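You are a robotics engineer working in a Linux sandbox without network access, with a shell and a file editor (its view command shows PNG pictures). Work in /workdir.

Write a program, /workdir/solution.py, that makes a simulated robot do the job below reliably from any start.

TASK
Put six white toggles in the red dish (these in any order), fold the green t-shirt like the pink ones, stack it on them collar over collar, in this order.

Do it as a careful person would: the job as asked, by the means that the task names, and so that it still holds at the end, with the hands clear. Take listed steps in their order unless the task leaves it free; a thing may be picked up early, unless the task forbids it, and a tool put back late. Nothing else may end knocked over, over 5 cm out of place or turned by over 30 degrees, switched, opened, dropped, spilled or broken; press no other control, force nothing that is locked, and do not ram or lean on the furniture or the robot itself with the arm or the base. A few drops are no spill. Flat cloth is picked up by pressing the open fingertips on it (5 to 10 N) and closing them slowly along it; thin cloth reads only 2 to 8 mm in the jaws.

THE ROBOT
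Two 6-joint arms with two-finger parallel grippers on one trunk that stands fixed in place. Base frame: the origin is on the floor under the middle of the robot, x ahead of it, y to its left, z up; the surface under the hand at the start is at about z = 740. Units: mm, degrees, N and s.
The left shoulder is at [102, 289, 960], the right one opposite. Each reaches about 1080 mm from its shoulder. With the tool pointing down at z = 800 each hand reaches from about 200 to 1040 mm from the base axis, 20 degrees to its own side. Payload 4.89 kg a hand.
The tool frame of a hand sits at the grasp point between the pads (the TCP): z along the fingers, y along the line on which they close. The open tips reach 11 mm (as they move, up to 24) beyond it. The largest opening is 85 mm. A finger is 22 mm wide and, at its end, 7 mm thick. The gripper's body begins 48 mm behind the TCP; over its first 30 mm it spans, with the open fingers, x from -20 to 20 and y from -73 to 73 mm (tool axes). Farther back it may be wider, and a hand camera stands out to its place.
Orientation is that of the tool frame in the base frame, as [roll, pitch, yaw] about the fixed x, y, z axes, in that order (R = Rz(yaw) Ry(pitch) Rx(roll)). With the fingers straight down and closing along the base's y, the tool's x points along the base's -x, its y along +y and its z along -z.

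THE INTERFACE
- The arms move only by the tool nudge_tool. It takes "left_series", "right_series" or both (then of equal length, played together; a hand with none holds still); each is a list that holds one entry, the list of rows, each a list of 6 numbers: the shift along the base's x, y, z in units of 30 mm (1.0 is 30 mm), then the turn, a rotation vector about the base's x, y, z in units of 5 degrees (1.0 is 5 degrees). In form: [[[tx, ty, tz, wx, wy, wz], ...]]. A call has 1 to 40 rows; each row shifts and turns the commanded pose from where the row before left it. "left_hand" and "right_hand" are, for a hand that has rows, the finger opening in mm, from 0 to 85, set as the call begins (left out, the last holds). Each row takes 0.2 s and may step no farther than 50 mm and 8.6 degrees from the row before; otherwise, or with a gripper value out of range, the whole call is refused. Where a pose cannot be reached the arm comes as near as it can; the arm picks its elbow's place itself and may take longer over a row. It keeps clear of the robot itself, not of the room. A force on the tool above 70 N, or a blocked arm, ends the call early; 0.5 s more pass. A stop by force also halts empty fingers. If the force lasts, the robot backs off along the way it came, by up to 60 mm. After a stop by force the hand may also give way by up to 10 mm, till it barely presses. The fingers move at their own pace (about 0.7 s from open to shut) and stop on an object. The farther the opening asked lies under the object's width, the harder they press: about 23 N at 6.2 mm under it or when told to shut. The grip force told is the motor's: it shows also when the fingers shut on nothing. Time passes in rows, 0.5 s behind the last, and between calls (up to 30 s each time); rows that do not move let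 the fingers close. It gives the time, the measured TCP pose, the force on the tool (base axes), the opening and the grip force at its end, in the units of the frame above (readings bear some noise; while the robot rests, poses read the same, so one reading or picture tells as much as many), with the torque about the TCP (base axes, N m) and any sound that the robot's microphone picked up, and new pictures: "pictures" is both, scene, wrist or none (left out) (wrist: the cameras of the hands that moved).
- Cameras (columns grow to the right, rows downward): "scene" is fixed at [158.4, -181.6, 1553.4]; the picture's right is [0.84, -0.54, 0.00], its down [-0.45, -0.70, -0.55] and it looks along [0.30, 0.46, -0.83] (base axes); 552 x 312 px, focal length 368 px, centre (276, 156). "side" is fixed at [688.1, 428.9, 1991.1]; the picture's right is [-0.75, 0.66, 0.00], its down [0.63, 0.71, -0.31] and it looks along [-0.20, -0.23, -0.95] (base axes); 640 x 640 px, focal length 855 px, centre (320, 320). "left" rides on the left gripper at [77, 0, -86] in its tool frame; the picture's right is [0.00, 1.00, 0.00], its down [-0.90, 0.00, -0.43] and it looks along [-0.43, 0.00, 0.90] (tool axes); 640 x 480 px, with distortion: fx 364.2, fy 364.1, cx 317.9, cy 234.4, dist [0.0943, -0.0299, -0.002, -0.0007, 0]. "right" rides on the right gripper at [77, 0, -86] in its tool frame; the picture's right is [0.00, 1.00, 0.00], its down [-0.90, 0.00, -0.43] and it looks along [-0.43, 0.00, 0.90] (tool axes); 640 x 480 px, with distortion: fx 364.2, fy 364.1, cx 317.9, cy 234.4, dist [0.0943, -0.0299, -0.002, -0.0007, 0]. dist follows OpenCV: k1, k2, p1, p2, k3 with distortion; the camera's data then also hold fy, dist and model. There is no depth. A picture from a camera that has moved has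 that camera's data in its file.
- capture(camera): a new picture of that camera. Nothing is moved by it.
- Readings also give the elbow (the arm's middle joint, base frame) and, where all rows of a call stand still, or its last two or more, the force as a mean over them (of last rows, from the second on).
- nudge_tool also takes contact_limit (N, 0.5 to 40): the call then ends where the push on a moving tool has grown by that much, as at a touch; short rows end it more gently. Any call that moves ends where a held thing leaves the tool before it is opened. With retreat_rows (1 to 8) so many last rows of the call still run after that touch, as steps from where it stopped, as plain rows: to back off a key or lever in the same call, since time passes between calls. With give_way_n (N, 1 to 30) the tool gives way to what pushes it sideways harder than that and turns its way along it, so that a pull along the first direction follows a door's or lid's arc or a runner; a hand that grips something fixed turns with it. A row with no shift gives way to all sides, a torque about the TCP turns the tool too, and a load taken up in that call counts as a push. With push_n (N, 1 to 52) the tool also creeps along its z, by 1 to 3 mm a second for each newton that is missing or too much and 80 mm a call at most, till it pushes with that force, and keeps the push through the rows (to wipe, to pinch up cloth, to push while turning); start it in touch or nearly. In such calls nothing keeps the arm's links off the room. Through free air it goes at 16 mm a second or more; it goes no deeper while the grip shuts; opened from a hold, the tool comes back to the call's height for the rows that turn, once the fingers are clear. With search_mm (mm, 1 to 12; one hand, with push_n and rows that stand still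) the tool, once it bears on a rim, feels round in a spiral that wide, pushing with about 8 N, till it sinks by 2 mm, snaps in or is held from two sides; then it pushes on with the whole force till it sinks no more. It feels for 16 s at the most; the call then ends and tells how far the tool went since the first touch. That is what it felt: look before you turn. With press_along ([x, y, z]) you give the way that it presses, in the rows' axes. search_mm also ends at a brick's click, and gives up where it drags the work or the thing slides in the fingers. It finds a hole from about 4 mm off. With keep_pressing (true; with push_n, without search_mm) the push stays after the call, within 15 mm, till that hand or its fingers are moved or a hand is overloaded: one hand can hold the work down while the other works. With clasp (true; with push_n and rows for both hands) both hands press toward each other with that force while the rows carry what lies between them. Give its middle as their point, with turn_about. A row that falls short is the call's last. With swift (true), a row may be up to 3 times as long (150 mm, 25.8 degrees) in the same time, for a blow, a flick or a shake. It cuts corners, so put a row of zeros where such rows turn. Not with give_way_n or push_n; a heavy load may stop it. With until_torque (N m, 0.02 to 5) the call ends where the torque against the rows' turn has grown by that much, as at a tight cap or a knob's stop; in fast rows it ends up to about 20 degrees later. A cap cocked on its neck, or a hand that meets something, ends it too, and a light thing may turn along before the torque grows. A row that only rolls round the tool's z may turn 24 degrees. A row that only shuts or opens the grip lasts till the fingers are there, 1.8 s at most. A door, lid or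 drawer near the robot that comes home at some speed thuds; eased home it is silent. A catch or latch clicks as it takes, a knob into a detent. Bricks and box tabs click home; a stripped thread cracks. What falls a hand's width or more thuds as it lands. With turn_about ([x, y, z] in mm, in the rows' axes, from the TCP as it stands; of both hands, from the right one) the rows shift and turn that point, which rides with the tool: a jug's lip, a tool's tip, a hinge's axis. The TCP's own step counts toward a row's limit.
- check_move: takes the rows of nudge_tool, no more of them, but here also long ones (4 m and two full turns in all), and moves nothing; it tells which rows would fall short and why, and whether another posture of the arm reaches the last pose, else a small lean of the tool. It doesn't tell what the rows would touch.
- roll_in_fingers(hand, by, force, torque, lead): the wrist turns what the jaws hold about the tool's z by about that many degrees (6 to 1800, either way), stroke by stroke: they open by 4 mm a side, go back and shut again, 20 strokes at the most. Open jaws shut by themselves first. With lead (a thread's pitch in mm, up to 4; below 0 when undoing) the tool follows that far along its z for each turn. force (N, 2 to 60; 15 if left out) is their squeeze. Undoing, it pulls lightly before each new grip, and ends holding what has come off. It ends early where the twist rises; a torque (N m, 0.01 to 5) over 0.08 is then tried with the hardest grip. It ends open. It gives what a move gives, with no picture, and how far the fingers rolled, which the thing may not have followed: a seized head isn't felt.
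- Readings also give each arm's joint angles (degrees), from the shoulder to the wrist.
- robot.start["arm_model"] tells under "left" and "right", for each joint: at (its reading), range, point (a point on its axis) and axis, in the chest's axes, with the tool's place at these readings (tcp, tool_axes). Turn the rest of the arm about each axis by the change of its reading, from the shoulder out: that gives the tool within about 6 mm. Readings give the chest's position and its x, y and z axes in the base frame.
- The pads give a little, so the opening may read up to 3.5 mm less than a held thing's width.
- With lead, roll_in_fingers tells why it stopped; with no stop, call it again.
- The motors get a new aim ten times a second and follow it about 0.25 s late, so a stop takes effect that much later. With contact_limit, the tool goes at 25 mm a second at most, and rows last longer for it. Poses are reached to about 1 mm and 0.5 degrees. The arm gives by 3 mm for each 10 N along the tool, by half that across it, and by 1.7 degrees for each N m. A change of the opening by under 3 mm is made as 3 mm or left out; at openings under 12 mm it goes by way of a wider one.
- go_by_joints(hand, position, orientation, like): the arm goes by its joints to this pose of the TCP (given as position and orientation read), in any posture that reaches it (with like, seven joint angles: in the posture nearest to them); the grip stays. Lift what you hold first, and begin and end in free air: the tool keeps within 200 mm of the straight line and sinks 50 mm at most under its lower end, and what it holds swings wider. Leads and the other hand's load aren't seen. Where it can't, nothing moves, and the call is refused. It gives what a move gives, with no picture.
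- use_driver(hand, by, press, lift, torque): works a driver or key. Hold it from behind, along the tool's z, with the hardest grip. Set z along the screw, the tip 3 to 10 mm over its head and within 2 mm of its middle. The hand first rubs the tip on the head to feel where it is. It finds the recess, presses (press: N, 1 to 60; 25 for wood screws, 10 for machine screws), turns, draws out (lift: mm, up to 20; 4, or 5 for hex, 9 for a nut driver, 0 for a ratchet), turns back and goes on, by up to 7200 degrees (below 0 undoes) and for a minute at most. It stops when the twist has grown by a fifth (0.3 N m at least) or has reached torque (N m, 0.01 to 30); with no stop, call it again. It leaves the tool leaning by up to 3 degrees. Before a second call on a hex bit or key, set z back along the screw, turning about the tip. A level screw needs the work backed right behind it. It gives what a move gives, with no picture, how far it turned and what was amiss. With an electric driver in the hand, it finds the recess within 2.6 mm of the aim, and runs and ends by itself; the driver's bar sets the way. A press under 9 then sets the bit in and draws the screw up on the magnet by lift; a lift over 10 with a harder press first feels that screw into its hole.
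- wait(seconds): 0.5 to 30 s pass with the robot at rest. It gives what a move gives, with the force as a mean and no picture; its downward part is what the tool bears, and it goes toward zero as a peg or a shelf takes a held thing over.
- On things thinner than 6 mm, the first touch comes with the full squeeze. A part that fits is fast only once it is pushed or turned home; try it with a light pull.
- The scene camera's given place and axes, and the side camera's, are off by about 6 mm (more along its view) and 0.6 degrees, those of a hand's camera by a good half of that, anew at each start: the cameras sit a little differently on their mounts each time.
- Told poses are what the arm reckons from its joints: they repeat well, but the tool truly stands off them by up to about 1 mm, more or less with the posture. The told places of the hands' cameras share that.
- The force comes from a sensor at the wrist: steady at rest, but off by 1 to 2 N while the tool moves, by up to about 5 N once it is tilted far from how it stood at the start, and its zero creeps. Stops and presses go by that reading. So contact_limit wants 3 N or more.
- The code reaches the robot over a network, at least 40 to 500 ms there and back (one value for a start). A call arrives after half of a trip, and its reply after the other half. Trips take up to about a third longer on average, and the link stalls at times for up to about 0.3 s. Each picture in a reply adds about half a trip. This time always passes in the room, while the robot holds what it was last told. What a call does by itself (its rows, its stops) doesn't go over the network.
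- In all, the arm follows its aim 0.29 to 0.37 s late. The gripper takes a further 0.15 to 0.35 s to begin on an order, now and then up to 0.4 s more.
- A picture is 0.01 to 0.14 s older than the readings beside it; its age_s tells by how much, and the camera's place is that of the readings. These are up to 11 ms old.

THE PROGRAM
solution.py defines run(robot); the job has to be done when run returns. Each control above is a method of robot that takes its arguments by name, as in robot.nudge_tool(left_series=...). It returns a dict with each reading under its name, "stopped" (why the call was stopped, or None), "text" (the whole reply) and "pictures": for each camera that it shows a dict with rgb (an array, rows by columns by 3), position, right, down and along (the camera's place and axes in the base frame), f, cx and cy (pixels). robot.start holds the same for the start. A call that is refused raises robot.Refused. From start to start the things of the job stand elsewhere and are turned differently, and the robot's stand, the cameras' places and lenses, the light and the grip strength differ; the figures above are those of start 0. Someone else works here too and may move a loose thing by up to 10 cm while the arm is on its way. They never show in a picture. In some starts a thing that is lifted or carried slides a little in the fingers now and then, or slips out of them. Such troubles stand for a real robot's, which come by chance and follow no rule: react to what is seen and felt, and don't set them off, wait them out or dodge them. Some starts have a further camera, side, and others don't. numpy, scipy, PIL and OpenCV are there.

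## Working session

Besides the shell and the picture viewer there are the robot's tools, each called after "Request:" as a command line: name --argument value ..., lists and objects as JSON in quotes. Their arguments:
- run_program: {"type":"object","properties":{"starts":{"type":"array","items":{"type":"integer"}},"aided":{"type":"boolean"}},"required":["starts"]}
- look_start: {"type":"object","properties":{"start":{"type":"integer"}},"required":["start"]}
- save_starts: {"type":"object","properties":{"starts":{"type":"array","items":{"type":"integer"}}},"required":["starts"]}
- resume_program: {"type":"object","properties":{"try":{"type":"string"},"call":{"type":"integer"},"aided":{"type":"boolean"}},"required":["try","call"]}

Start 0 reads:
clock: 0.0
left_position: [517.5, 426.1, 1009.5]
left_orientation: [-180.0, 0.0, 180.0]
left_contact_force: [0.0, 0.0, 0.0]
left_torque: [0.0, 0.0, 0.0]
left_width: 85.1
left_gripper_force: 0.1
left_joint angles: [-17.8, -4.3, 0.0, 114.0, 109.8, 90.0, -17.8]
left_elbow: [32.1, 404.1, 1384.0]
right_position: [558.2, -53.4, 1001.0]
right_orientation: [-180.0, 0.0, 180.0]
right_contact_force: [0.0, 0.0, 0.0]
right_torque: [0.0, 0.0, 0.0]
right_width: 85.1
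right_gripper_force: 0.1
right_joint angles: [23.8, 17.9, 0.0, 90.1, 108.1, 90.0, 23.9]
right_elbow: [177.2, -361.0, 1364.0]
chest position: [-0.1, -0.1, 960.0]
chest axes: [[1.0, 0.0, 0.0], [0.0, 1.0, 0.0], [0.0, 0.0, 1.0]]
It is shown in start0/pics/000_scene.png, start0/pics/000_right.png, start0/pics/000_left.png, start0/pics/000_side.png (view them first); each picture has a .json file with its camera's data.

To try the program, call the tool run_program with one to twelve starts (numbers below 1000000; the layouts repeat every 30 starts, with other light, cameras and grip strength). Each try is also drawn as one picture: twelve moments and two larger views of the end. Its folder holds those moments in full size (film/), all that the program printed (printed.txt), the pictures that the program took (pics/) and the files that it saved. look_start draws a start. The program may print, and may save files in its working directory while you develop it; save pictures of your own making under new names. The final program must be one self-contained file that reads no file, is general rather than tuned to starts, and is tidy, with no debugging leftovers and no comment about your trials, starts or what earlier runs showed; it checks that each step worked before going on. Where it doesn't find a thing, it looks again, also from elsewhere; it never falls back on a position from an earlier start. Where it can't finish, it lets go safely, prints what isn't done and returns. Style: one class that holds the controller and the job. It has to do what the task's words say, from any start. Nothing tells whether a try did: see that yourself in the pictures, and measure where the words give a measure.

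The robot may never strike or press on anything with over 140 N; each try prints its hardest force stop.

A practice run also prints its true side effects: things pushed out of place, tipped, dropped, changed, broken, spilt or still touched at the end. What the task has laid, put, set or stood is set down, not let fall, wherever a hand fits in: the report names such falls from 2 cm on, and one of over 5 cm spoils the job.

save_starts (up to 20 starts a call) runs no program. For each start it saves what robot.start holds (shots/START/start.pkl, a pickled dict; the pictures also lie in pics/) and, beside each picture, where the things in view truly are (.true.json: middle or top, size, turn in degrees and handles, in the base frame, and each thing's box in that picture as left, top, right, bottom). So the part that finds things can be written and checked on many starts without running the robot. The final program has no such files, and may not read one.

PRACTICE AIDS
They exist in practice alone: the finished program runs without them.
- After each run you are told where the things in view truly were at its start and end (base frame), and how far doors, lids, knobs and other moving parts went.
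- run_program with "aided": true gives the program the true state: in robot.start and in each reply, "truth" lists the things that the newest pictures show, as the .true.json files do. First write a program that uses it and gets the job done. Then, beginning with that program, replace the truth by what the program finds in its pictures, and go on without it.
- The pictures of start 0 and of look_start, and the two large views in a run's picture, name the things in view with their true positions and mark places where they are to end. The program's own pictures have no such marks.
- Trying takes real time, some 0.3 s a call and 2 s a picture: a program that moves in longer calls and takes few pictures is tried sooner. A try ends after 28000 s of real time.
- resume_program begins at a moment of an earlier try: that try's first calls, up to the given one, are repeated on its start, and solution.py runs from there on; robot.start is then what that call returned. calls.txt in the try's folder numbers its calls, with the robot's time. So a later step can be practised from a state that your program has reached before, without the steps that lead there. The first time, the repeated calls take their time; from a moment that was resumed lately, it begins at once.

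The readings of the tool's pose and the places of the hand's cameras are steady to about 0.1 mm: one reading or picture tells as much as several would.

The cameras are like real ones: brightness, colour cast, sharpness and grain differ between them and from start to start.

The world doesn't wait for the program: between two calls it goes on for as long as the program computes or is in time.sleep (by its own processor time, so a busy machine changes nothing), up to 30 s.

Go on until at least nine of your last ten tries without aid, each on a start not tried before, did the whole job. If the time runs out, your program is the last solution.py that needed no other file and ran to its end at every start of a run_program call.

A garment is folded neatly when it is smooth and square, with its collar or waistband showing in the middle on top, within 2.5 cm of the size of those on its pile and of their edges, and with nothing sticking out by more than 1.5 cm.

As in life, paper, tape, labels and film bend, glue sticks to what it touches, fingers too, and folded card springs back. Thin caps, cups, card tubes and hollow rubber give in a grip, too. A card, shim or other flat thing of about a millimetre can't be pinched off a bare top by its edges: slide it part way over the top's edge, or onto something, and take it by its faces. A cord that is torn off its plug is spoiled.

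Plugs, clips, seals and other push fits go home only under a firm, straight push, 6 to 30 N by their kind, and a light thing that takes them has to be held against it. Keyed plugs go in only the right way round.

```bash
cd /workdir; ls -laR . | head -50; cat start0/pics/*.json; nproc; free -g; python3 --version; pip list 2>/dev/null
```

```text
.:
total 16
drwxr-xr-x  4 agent agent 4096 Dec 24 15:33 .
drwxr-xr-x 22 root  root  4096 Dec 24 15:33 ..
drwxr-xr-x  2 agent agent 4096 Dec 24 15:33 pics
drwxr-xr-x  3 agent agent 4096 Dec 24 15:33 start0

./pics:
total 8
drwxr-xr-x 2 agent agent 4096 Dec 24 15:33 .
drwxr-xr-x 4 agent agent 4096 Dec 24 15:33 ..

./start0:
total 12
drwxr-xr-x 3 agent agent 4096 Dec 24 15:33 .
drwxr-xr-x 4 agent agent 4096 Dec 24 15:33 ..
drwxr-xr-x 2 agent agent 4096 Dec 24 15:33 pics

./start0/pics:
total 1716
drwxr-xr-x 2 agent agent   4096 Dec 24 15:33 .
drwxr-xr-x 3 agent agent   4096 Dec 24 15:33 ..
-rw-r--r-- 1 agent agent    273 Jan  1  1970 000_left.json
-rw-r--r-- 1 agent agent 446393 Jan  1  1970 000_left.png
-rw-r--r-- 1 agent agent    273 Jan  1  1970 000_right.json
-rw-r--r-- 1 agent agent 344082 Jan  1  1970 000_right.png
-rw-r--r-- 1 agent agent    196 Jan  1  1970 000_scene.json
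-rw-r--r-- 1 agent agent 243601 Jan  1  1970 000_scene.png
-rw-r--r-- 1 agent agent    194 Jan  1  1970 000_side.json
-rw-r--r-- 1 agent agent 690410 Jan  1  1970 000_side.png
{"position": [440.7, 425.7, 1096.7], "right": [0.0016, 1.0, 0.0007], "down": [0.9022, -0.0018, 0.4313], "along": [0.4313, -0.0001, -0.9022], "f": 364.2, "cx": 317.9, "cy": 234.4, "fy": 364.1, "dist": [0.0943, -0.0299, -0.002, -0.0007, 0], "model": "radial", "age_s": 0.018}{"position": [481.4, -53.7, 1086.6], "right": [0.0019, 1.0, 0.0004], "down": [0.9019, -0.0019, 0.4318], "along": [0.4318, -0.0005, -0.9019], "f": 364.2, "cx": 317.9, "cy": 234.4, "fy": 364.1, "dist": [0.0943, -0.0299, -0.002, -0.0007, 0], "model": "radial", "age_s": 0.049}{"position": [158.4, -181.6, 1553.4], "right": [0.839, -0.5441, 0.0], "down": [-0.4537, -0.6997, -0.5519], "along": [0.3003, 0.4631, -0.8339], "f": 368.2, "cx": 276.0, "cy": 156.0, "age_s": 0.097}{"position": [688.1, 428.9, 1991.1], "right": [-0.7484, 0.6632, 0.0], "down": [0.6312, 0.7123, -0.3069], "along": [-0.2036, -0.2297, -0.9517], "f": 855.2, "cx": 320.0, "cy": 320.0, "age_s": 0.1}2
               total        used        free      shared  buff/cache   available
Mem:               3           0           3           0           0           3
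Swap:              0           0           0
Python 3.13.15
```

View /workdir/start0/pics/000_scene.png

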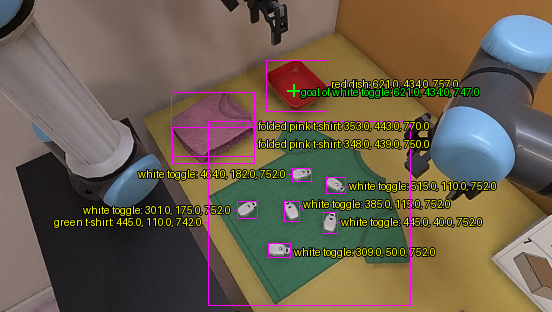

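View /workdir/start0/pics/000_side.png

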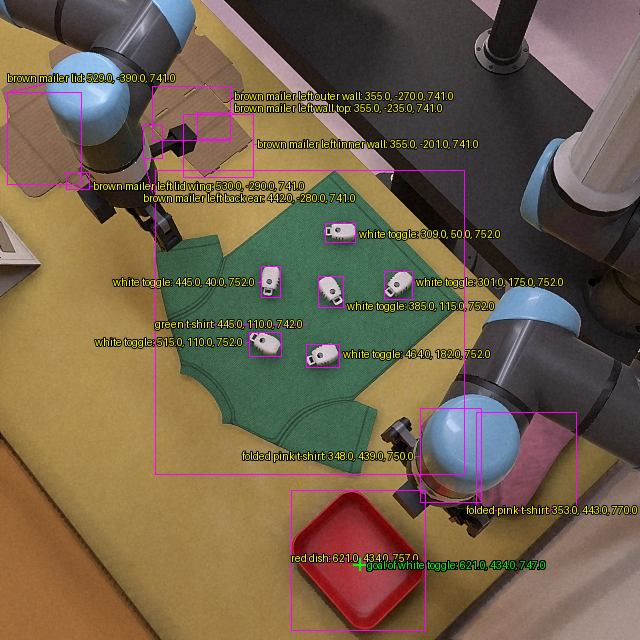

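View /workdir/start0/pics/000_left.png

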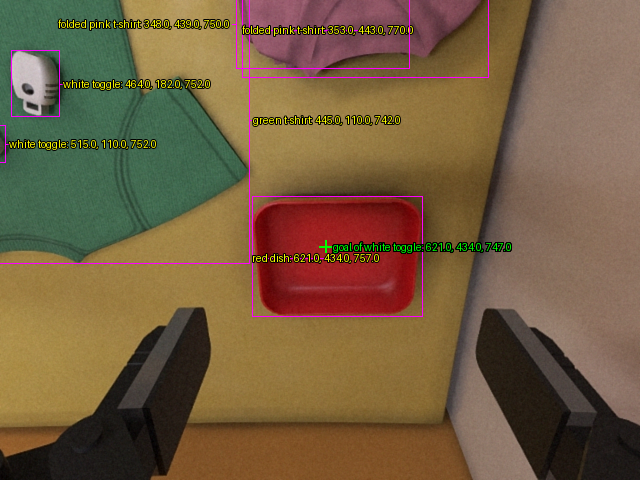

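View /workdir/start0/pics/000_right.png

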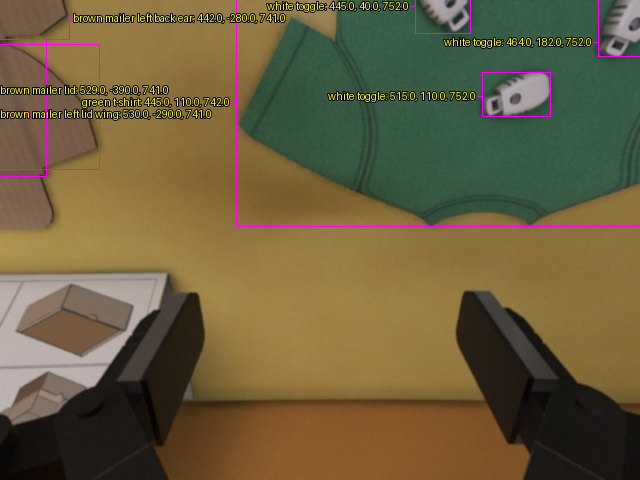

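Request:
save_starts --starts '[0,1,2,3,4,5,6,7,8,9,10,11,12,13,14,15,16,17,18,19]'

```text
shots/0: start.pkl, pics/000_scene.true.json, pics/000_right.true.json, pics/000_left.true.json, pics/000_side.true.json
shots/1: start.pkl, pics/000_scene.true.json, pics/000_right.true.json, pics/000_left.true.json, pics/000_side.true.json
shots/2: start.pkl, pics/000_scene.true.json, pics/000_right.true.json, pics/000_left.true.json, pics/000_side.true.json
shots/3: start.pkl, pics/000_scene.true.json, pics/000_right.true.json, pics/000_left.true.json, pics/000_side.true.json
shots/4: start.pkl, pics/000_scene.true.json, pics/000_right.true.json, pics/000_left.true.json, pics/000_side.true.json
shots/5: start.pkl, pics/000_scene.true.json, pics/000_right.true.json, pics/000_left.true.json, pics/000_side.true.json
shots/6: start.pkl, pics/000_scene.true.json, pics/000_right.true.json, pics/000_left.true.json, pics/000_side.true.json
shots/7: start.pkl, pics/000_scene.true.json, pics/000_right.true.json, pics/000_left.true.json, pics/000_side.true.json
shots/8: start.pkl, pics/000_scene.true.json, pics/000_right.true.json, pics/000_left.true.json, pics/000_side.true.json
shots/9: start.pkl, pics/000_scene.true.json, pics/000_right.true.json, pics/000_left.true.json, pics/000_side.true.json
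shots/10: start.pkl, pics/000_scene.true.json, pics/000_right.true.json, pics/000_left.true.json, pics/000_side.true.json
shots/11: start.pkl, pics/000_scene.true.json, pics/000_right.true.json, pics/000_left.true.json, pics/000_side.true.json
shots/12: start.pkl, pics/000_scene.true.json, pics/000_right.true.json, pics/000_left.true.json, pics/000_side.true.json
shots/13: start.pkl, pics/000_scene.true.json, pics/000_right.true.json, pics/000_left.true.json, pics/000_side.true.json
shots/14: start.pkl, pics/000_scene.true.json, pics/000_right.true.json, pics/000_left.true.json, pics/000_side.true.json
shots/15: start.pkl, pics/000_scene.true.json, pics/000_right.true.json, pics/000_left.true.json, pics/000_side.true.json
shots/16: start.pkl, pics/000_scene.true.json, pics/000_right.true.json, pics/000_left.true.json, pics/000_side.true.json
shots/17: start.pkl, pics/000_scene.true.json, pics/000_right.true.json, pics/000_left.true.json, pics/000_side.true.json
shots/18: start.pkl, pics/000_scene.true.json, pics/000_right.true.json, pics/000_left.true.json, pics/000_side.true.json
shots/19: start.pkl, pics/000_scene.true.json, pics/000_right.true.json, pics/000_left.true.json, pics/000_side.true.json
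```

```bash
cd /workdir; ls -R shots | head -40; python3 -c "
import numpy, scipy, cv2, PIL
print(numpy.__version__, scipy.__version__, cv2.__version__, PIL.__version__)
try:
    import matplotlib; print(matplotlib.__version__)
except Exception as e: print(e)
"
```

```text
shots:
0
1
10
11
12
13
14
15
16
17
18
19
2
3
4
5
6
7
8
9

shots/0:
pics
start.pkl

shots/0/pics:
000_left.json
000_left.png
000_left.true.json
000_right.json
000_right.png
000_right.true.json
000_scene.json
000_scene.png
000_scene.true.json
000_side.json
000_side.png
000_side.true.json

2.3.5 1.16.1 4.12.0 12.3.0
No module named 'matplotlib'
```

```bash
cd /workdir; python3 -c "
import pickle, json
s=pickle.load(open('shots/0/start.pkl','rb'))
for k,v in s.items():
    if k=='pictures':
        for c,p in v.items(): print(c,{a:(b if a!='rgb' else b.shape) for a,b in p.items()})
    else: print(k, v)
print(open('shots/0/pics/000_side.true.json').read())
"
python3 -c "
import cv2, numpy as np
ims=[cv2.imread(f'/workdir/shots/{i}/pics/000_scene.png') for i in range(20)]
print([i.shape for i in ims])
for i,im in enumerate(ims): cv2.putText(im,str(i),(5,25),0,0.9,(0,255,255),2)
cv2.imwrite('/tmp/m1.png',np.vstack([np.hstack(ims[r*3:r*3+3]) for r in range(4)]))
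cv2.imwrite('/tmp/m2.png',np.vstack([np.hstack((ims+[ims[0]*0])[r*3:r*3+3]) for r in range(4,7)]))
"
```

```text
stopped None
text clock: 0.0
left_position: [517.5, 426.1, 1009.5]
left_orientation: [-180.0, 0.0, 180.0]
left_contact_force: [0.0, 0.0, 0.0]
left_torque: [0.0, 0.0, 0.0]
left_width: 85.1
left_gripper_force: 0.1
left_joint angles: [-17.8, -4.3, 0.0, 114.0, 109.8, 90.0, -17.8]
left_elbow: [32.1, 404.1, 1384.0]
right_position: [558.2, -53.4, 1001.0]
right_orientation: [-180.0, 0.0, 180.0]
right_contact_force: [0.0, 0.0, 0.0]
right_torque: [0.0, 0.0, 0.0]
right_width: 85.1
right_gripper_force: 0.1
right_joint angles: [23.8, 17.9, 0.0, 90.1, 108.1, 90.0, 23.9]
right_elbow: [177.2, -361.0, 1364.0]
chest position: [-0.1, -0.1, 960.0]
chest axes: [[1.0, 0.0, 0.0], [0.0, 1.0, 0.0], [0.0, 0.0, 1.0]]
clock 0.0
left_position [517.5, 426.1, 1009.5]
left_orientation [-180.0, 0.0, 180.0]
left_contact_force [0.0, 0.0, 0.0]
left_torque [0.0, 0.0, 0.0]
left_width 85.1
left_gripper_force 0.1
left_joint angles [-17.8, -4.3, 0.0, 114.0, 109.8, 90.0, -17.8]
left_elbow [32.1, 404.1, 1384.0]
right_position [558.2, -53.4, 1001.0]
right_orientation [-180.0, 0.0, 180.0]
right_contact_force [0.0, 0.0, 0.0]
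right_torque [0.0, 0.0, 0.0]
right_width 85.1
right_gripper_force 0.1
right_joint angles [23.8, 17.9, 0.0, 90.1, 108.1, 90.0, 23.9]
right_elbow [177.2, -361.0, 1364.0]
chest position [-0.1, -0.1, 960.0]
chest axes [[1.0, 0.0, 0.0], [0.0, 1.0, 0.0], [0.0, 0.0, 1.0]]
scene {'position': array([ 158.4, -181.6, 1553.4]), 'right': array([ 0.839 , -0.5441,  0.    ]), 'down': array([-0.4537, -0.6997, -0.5519]), 'along': array([ 0.3003,  0.4631, -0.8339]), 'f': 368.2, 'cx': 276.0, 'cy': 156.0, 'age_s': 0.097, 'rgb': (312, 552, 3)}
right {'position': array([ 481.4,  -53.7, 1086.6]), 'right': array([1.9e-03, 1.0e+00, 4.0e-04]), 'down': array([ 0.9019, -0.0019,  0.4318]), 'along': array([ 4.318e-01, -5.000e-04, -9.019e-01]), 'f': 364.2, 'cx': 317.9, 'cy': 234.4, 'fy': 364.1, 'dist': array([ 0.0943, -0.0299, -0.002 , -0.0007,  0.    ]), 'model': 'radial', 'age_s': 0.049, 'rgb': (480, 640, 3)}
left {'position': array([ 440.7,  425.7, 1096.7]), 'right': array([1.6e-03, 1.0e+00, 7.0e-04]), 'down': array([ 0.9022, -0.0018,  0.4313]), 'along': array([ 4.313e-01, -1.000e-04, -9.022e-01]), 'f': 364.2, 'cx': 317.9, 'cy': 234.4, 'fy': 364.1, 'dist': array([ 0.0943, -0.0299, -0.002 , -0.0007,  0.    ]), 'model': 'radial', 'age_s': 0.018, 'rgb': (480, 640, 3)}
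side {'position': array([ 688.1,  428.9, 1991.1]), 'right': array([-0.7484,  0.6632,  0.    ]), 'down': array([ 0.6312,  0.7123, -0.3069]), 'along': array([-0.2036, -0.2297, -0.9517]), 'f': 855.2, 'cx': 320.0, 'cy': 320.0, 'age_s': 0.1, 'rgb': (640, 640, 3)}
arm_model {'left': {'at': [-17.8, -4.26, 0.0, 114.0, 109.76, 90.01, -17.82], 'range': [[-170.0, 170.0], [-95.0, 112.0], [0.0, 0.0], [2.0, 164.0], [-66.0, 273.0], [-170.0, 170.0], [-175.0, 175.0]], 'point': [[60.0, 420.0, 0.0], [102.2, 288.6, 0.0], [102.2, 288.6, 0.0], [32.1, 403.7, 423.8], [383.4, 516.5, 291.4], [422.2, 395.5, 291.4], [517.4, 426.1, 191.5]], 'axis': [[0.0, 0.0, -1.0], [-0.3056, 0.9521, 0.0], [0.0, 0.0, 0.0], [-0.3056, 0.9521, 0.0], [0.3056, -0.9521, 0.0], [0.9521, 0.3056, 0.0003], [-0.0003, -0.0002, 1.0]], 'slides': [False, False, False, False, False, False, False], 'tcp': [517.5, 426.1, 49.4], 'tool_axes': [[-1.0, 0.0004, -0.0003], [0.0004, 1.0, 0.0002], [0.0003, 0.0002, -1.0]]}, 'right': {'at': [23.83, 17.93, 0.0, 90.12, 108.07, 90.02, 23.86], 'range': [[-170.0, 170.0], [-95.0, 112.0], [0.0, 0.0], [2.0, 164.0], [-66.0, 273.0], [-170.0, 170.0], [-175.0, 175.0]], 'point': [[60.0, -420.0, 0.0], [4.3, -293.8, 0.0], [4.3, -293.8, 0.0], [176.9, -360.7, 404.4], [517.8, -210.2, 282.9], [466.5, -94.0, 282.9], [558.0, -53.6, 183.0]], 'axis': [[0.0, 0.0, 1.0], [-0.404, 0.9148, 0.0], [0.0, 0.0, 0.0], [-0.404, 0.9148, 0.0], [0.404, -0.9148, 0.0], [-0.9148, -0.404, -0.0005], [0.0006, -0.0001, -1.0]], 'slides': [False, False, False, False, False, False, False], 'tcp': [558.1, -53.6, 40.9], 'tool_axes': [[-1.0, 0.0005, -0.0006], [0.0005, 1.0, -0.0001], [0.0006, -0.0001, -1.0]]}}
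{"time_s": 0.0, "things": [{"name": "white toggle", "centre": [515.0, 110.0, 752.0], "size": [29.0, 47.0, 18.0], "yaw": -160.0, "tilt": 1, "foot_top_z": [743.0, 762.0], "box": [249, 332, 281, 356]}, {"name": "red dish", "centre": [621.0, 434.0, 757.0], "size": [160.0, 130.0, 35.0], "yaw": -89.0, "tilt": 0, "foot_top_z": [740.0, 775.0], "box": [291, 490, 425, 630]}, {"name": "white toggle", "centre": [445.0, 40.0, 752.0], "size": [29.0, 47.0, 18.0], "yaw": -50.0, "tilt": 1, "foot_top_z": [743.0, 762.0], "box": [261, 266, 280, 297]}, {"name": "white toggle", "centre": [309.0, 50.0, 752.0], "size": [29.0, 47.0, 18.0], "yaw": -131.0, "tilt": 1, "foot_top_z": [743.0, 762.0], "box": [325, 223, 355, 242]}, {"name": "white toggle", "centre": [301.0, 175.0, 752.0], "size": [29.0, 47.0, 18.0], "yaw": -87.0, "tilt": 1, "foot_top_z": [743.0, 762.0], "box": [384, 271, 412, 299]}, {"name": "white toggle", "centre": [464.0, 182.0, 752.0], "size": [29.0, 47.0, 18.0], "yaw": -108.0, "tilt": 1, "foot_top_z": [743.0, 762.0], "box": [306, 344, 339, 367]}, {"name": "white toggle", "centre": [385.0, 115.0, 752.0], "size": [29.0, 47.0, 18.0], "yaw": -10.0, "tilt": 1, "foot_top_z": [743.0, 761.0], "box": [318, 276, 343, 307]}, {"name": "green t-shirt", "centre": [445.0, 110.0, 742.0], "corners": [[546.0, -120.0, 743.0], [546.0, 340.0, 743.0], [240.0, 261.0, 743.0], [240.0, -41.0, 742.0]], "top_z": 748.0, "own_corners": [[240.0, -41.0, 742.0], [240.0, 261.0, 743.0], [546.0, 340.0, 743.0], [546.0, -120.0, 743.0]], "lies_open": 1.0, "neck": [625.0, 110.0, 742.0], "box": [155, 170, 464, 474]}, {"name": "folded pink t-shirt", "centre": [353.0, 443.0, 770.0], "size": [180.0, 199.0, 20.0], "yaw": -82.0, "tilt": 0, "foot_top_z": [760.0, 781.0], "box": [476, 412, 576, 510]}, {"name": "folded pink t-shirt",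 "centre": [348.0, 439.0, 750.0], "size": [180.0, 199.0, 20.0], "yaw": -84.0, "tilt": 0, "foot_top_z": [737.0, 762.0], "box": [420, 408, 481, 502]}, {"name": "brown mailer left lid wing", "centre": [530.0, -290.0, 741.0], "handles": [[541.0, -267.0, 741.0]], "moves": "turns", "axis": [1.0, 0.0, 0.0], "pivot": [528.0, -313.0, 741.0], "now": 0.0, "shut_open": [90.0, 0.0], "box": [66, 172, 89, 189]}, {"name": "brown mailer left inner wall", "centre": [355.0, -201.0, 741.0], "handles": [[355.0, -178.0, 741.0]], "moves": "turns", "axis": [1.0, 0.0, 0.0], "pivot": [355.0, -232.0, 741.0], "now": 0.0, "shut_open": [90.0, 0.0], "box": [183, 114, 253, 177]}, {"name": "brown mailer left back ear", "centre": [442.0, -280.0, 741.0], "handles": [[438.0, -261.0, 741.0]], "moves": "turns", "axis": [1.0, 0.0, 0.0], "pivot": [444.0, -305.0, 741.0], "now": 0.0, "shut_open": [90.0, 0.0], "box": [143, 125, 162, 158]}, {"name": "brown mailer left wall top", "centre": [355.0, -235.0, 741.0], "moves": "turns", "axis": [1.0, 0.0, 0.0], "pivot": [355.0, -239.0, 741.0], "now": 0.0, "shut_open": [90.0, 0.0], "box": [197, 112, 230, 139]}, {"name": "brown mailer left outer wall", "centre": [355.0, -270.0, 741.0], "moves": "turns", "axis": [1.0, 0.0, 0.0], "pivot": [355.0, -302.0, 741.0], "now": -0.0, "shut_open": [90.0, 0.0], "box": [152, 86, 230, 140]}, {"name": "brown mailer lid", "centre": [529.0, -390.0, 741.0], "moves": "turns", "axis": [0.0, -1.0, 0.0], "pivot": [474.0, -390.0, 741.0], "now": -0.0, "shut_open": [90.0, 0.0], "box": [7, 92, 81, 184]}]}
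[(312, 552, 3), (312, 552, 3), (312, 552, 3), (312, 552, 3), (312, 552, 3), (312, 552, 3), (312, 552, 3), (312, 552, 3), (312, 552, 3), (312, 552, 3), (312, 552, 3), (312, 552, 3), (312, 552, 3), (312, 552, 3), (312, 552, 3), (312, 552, 3), (312, 552, 3), (312, 552, 3), (312, 552, 3), (312, 552, 3)]
```

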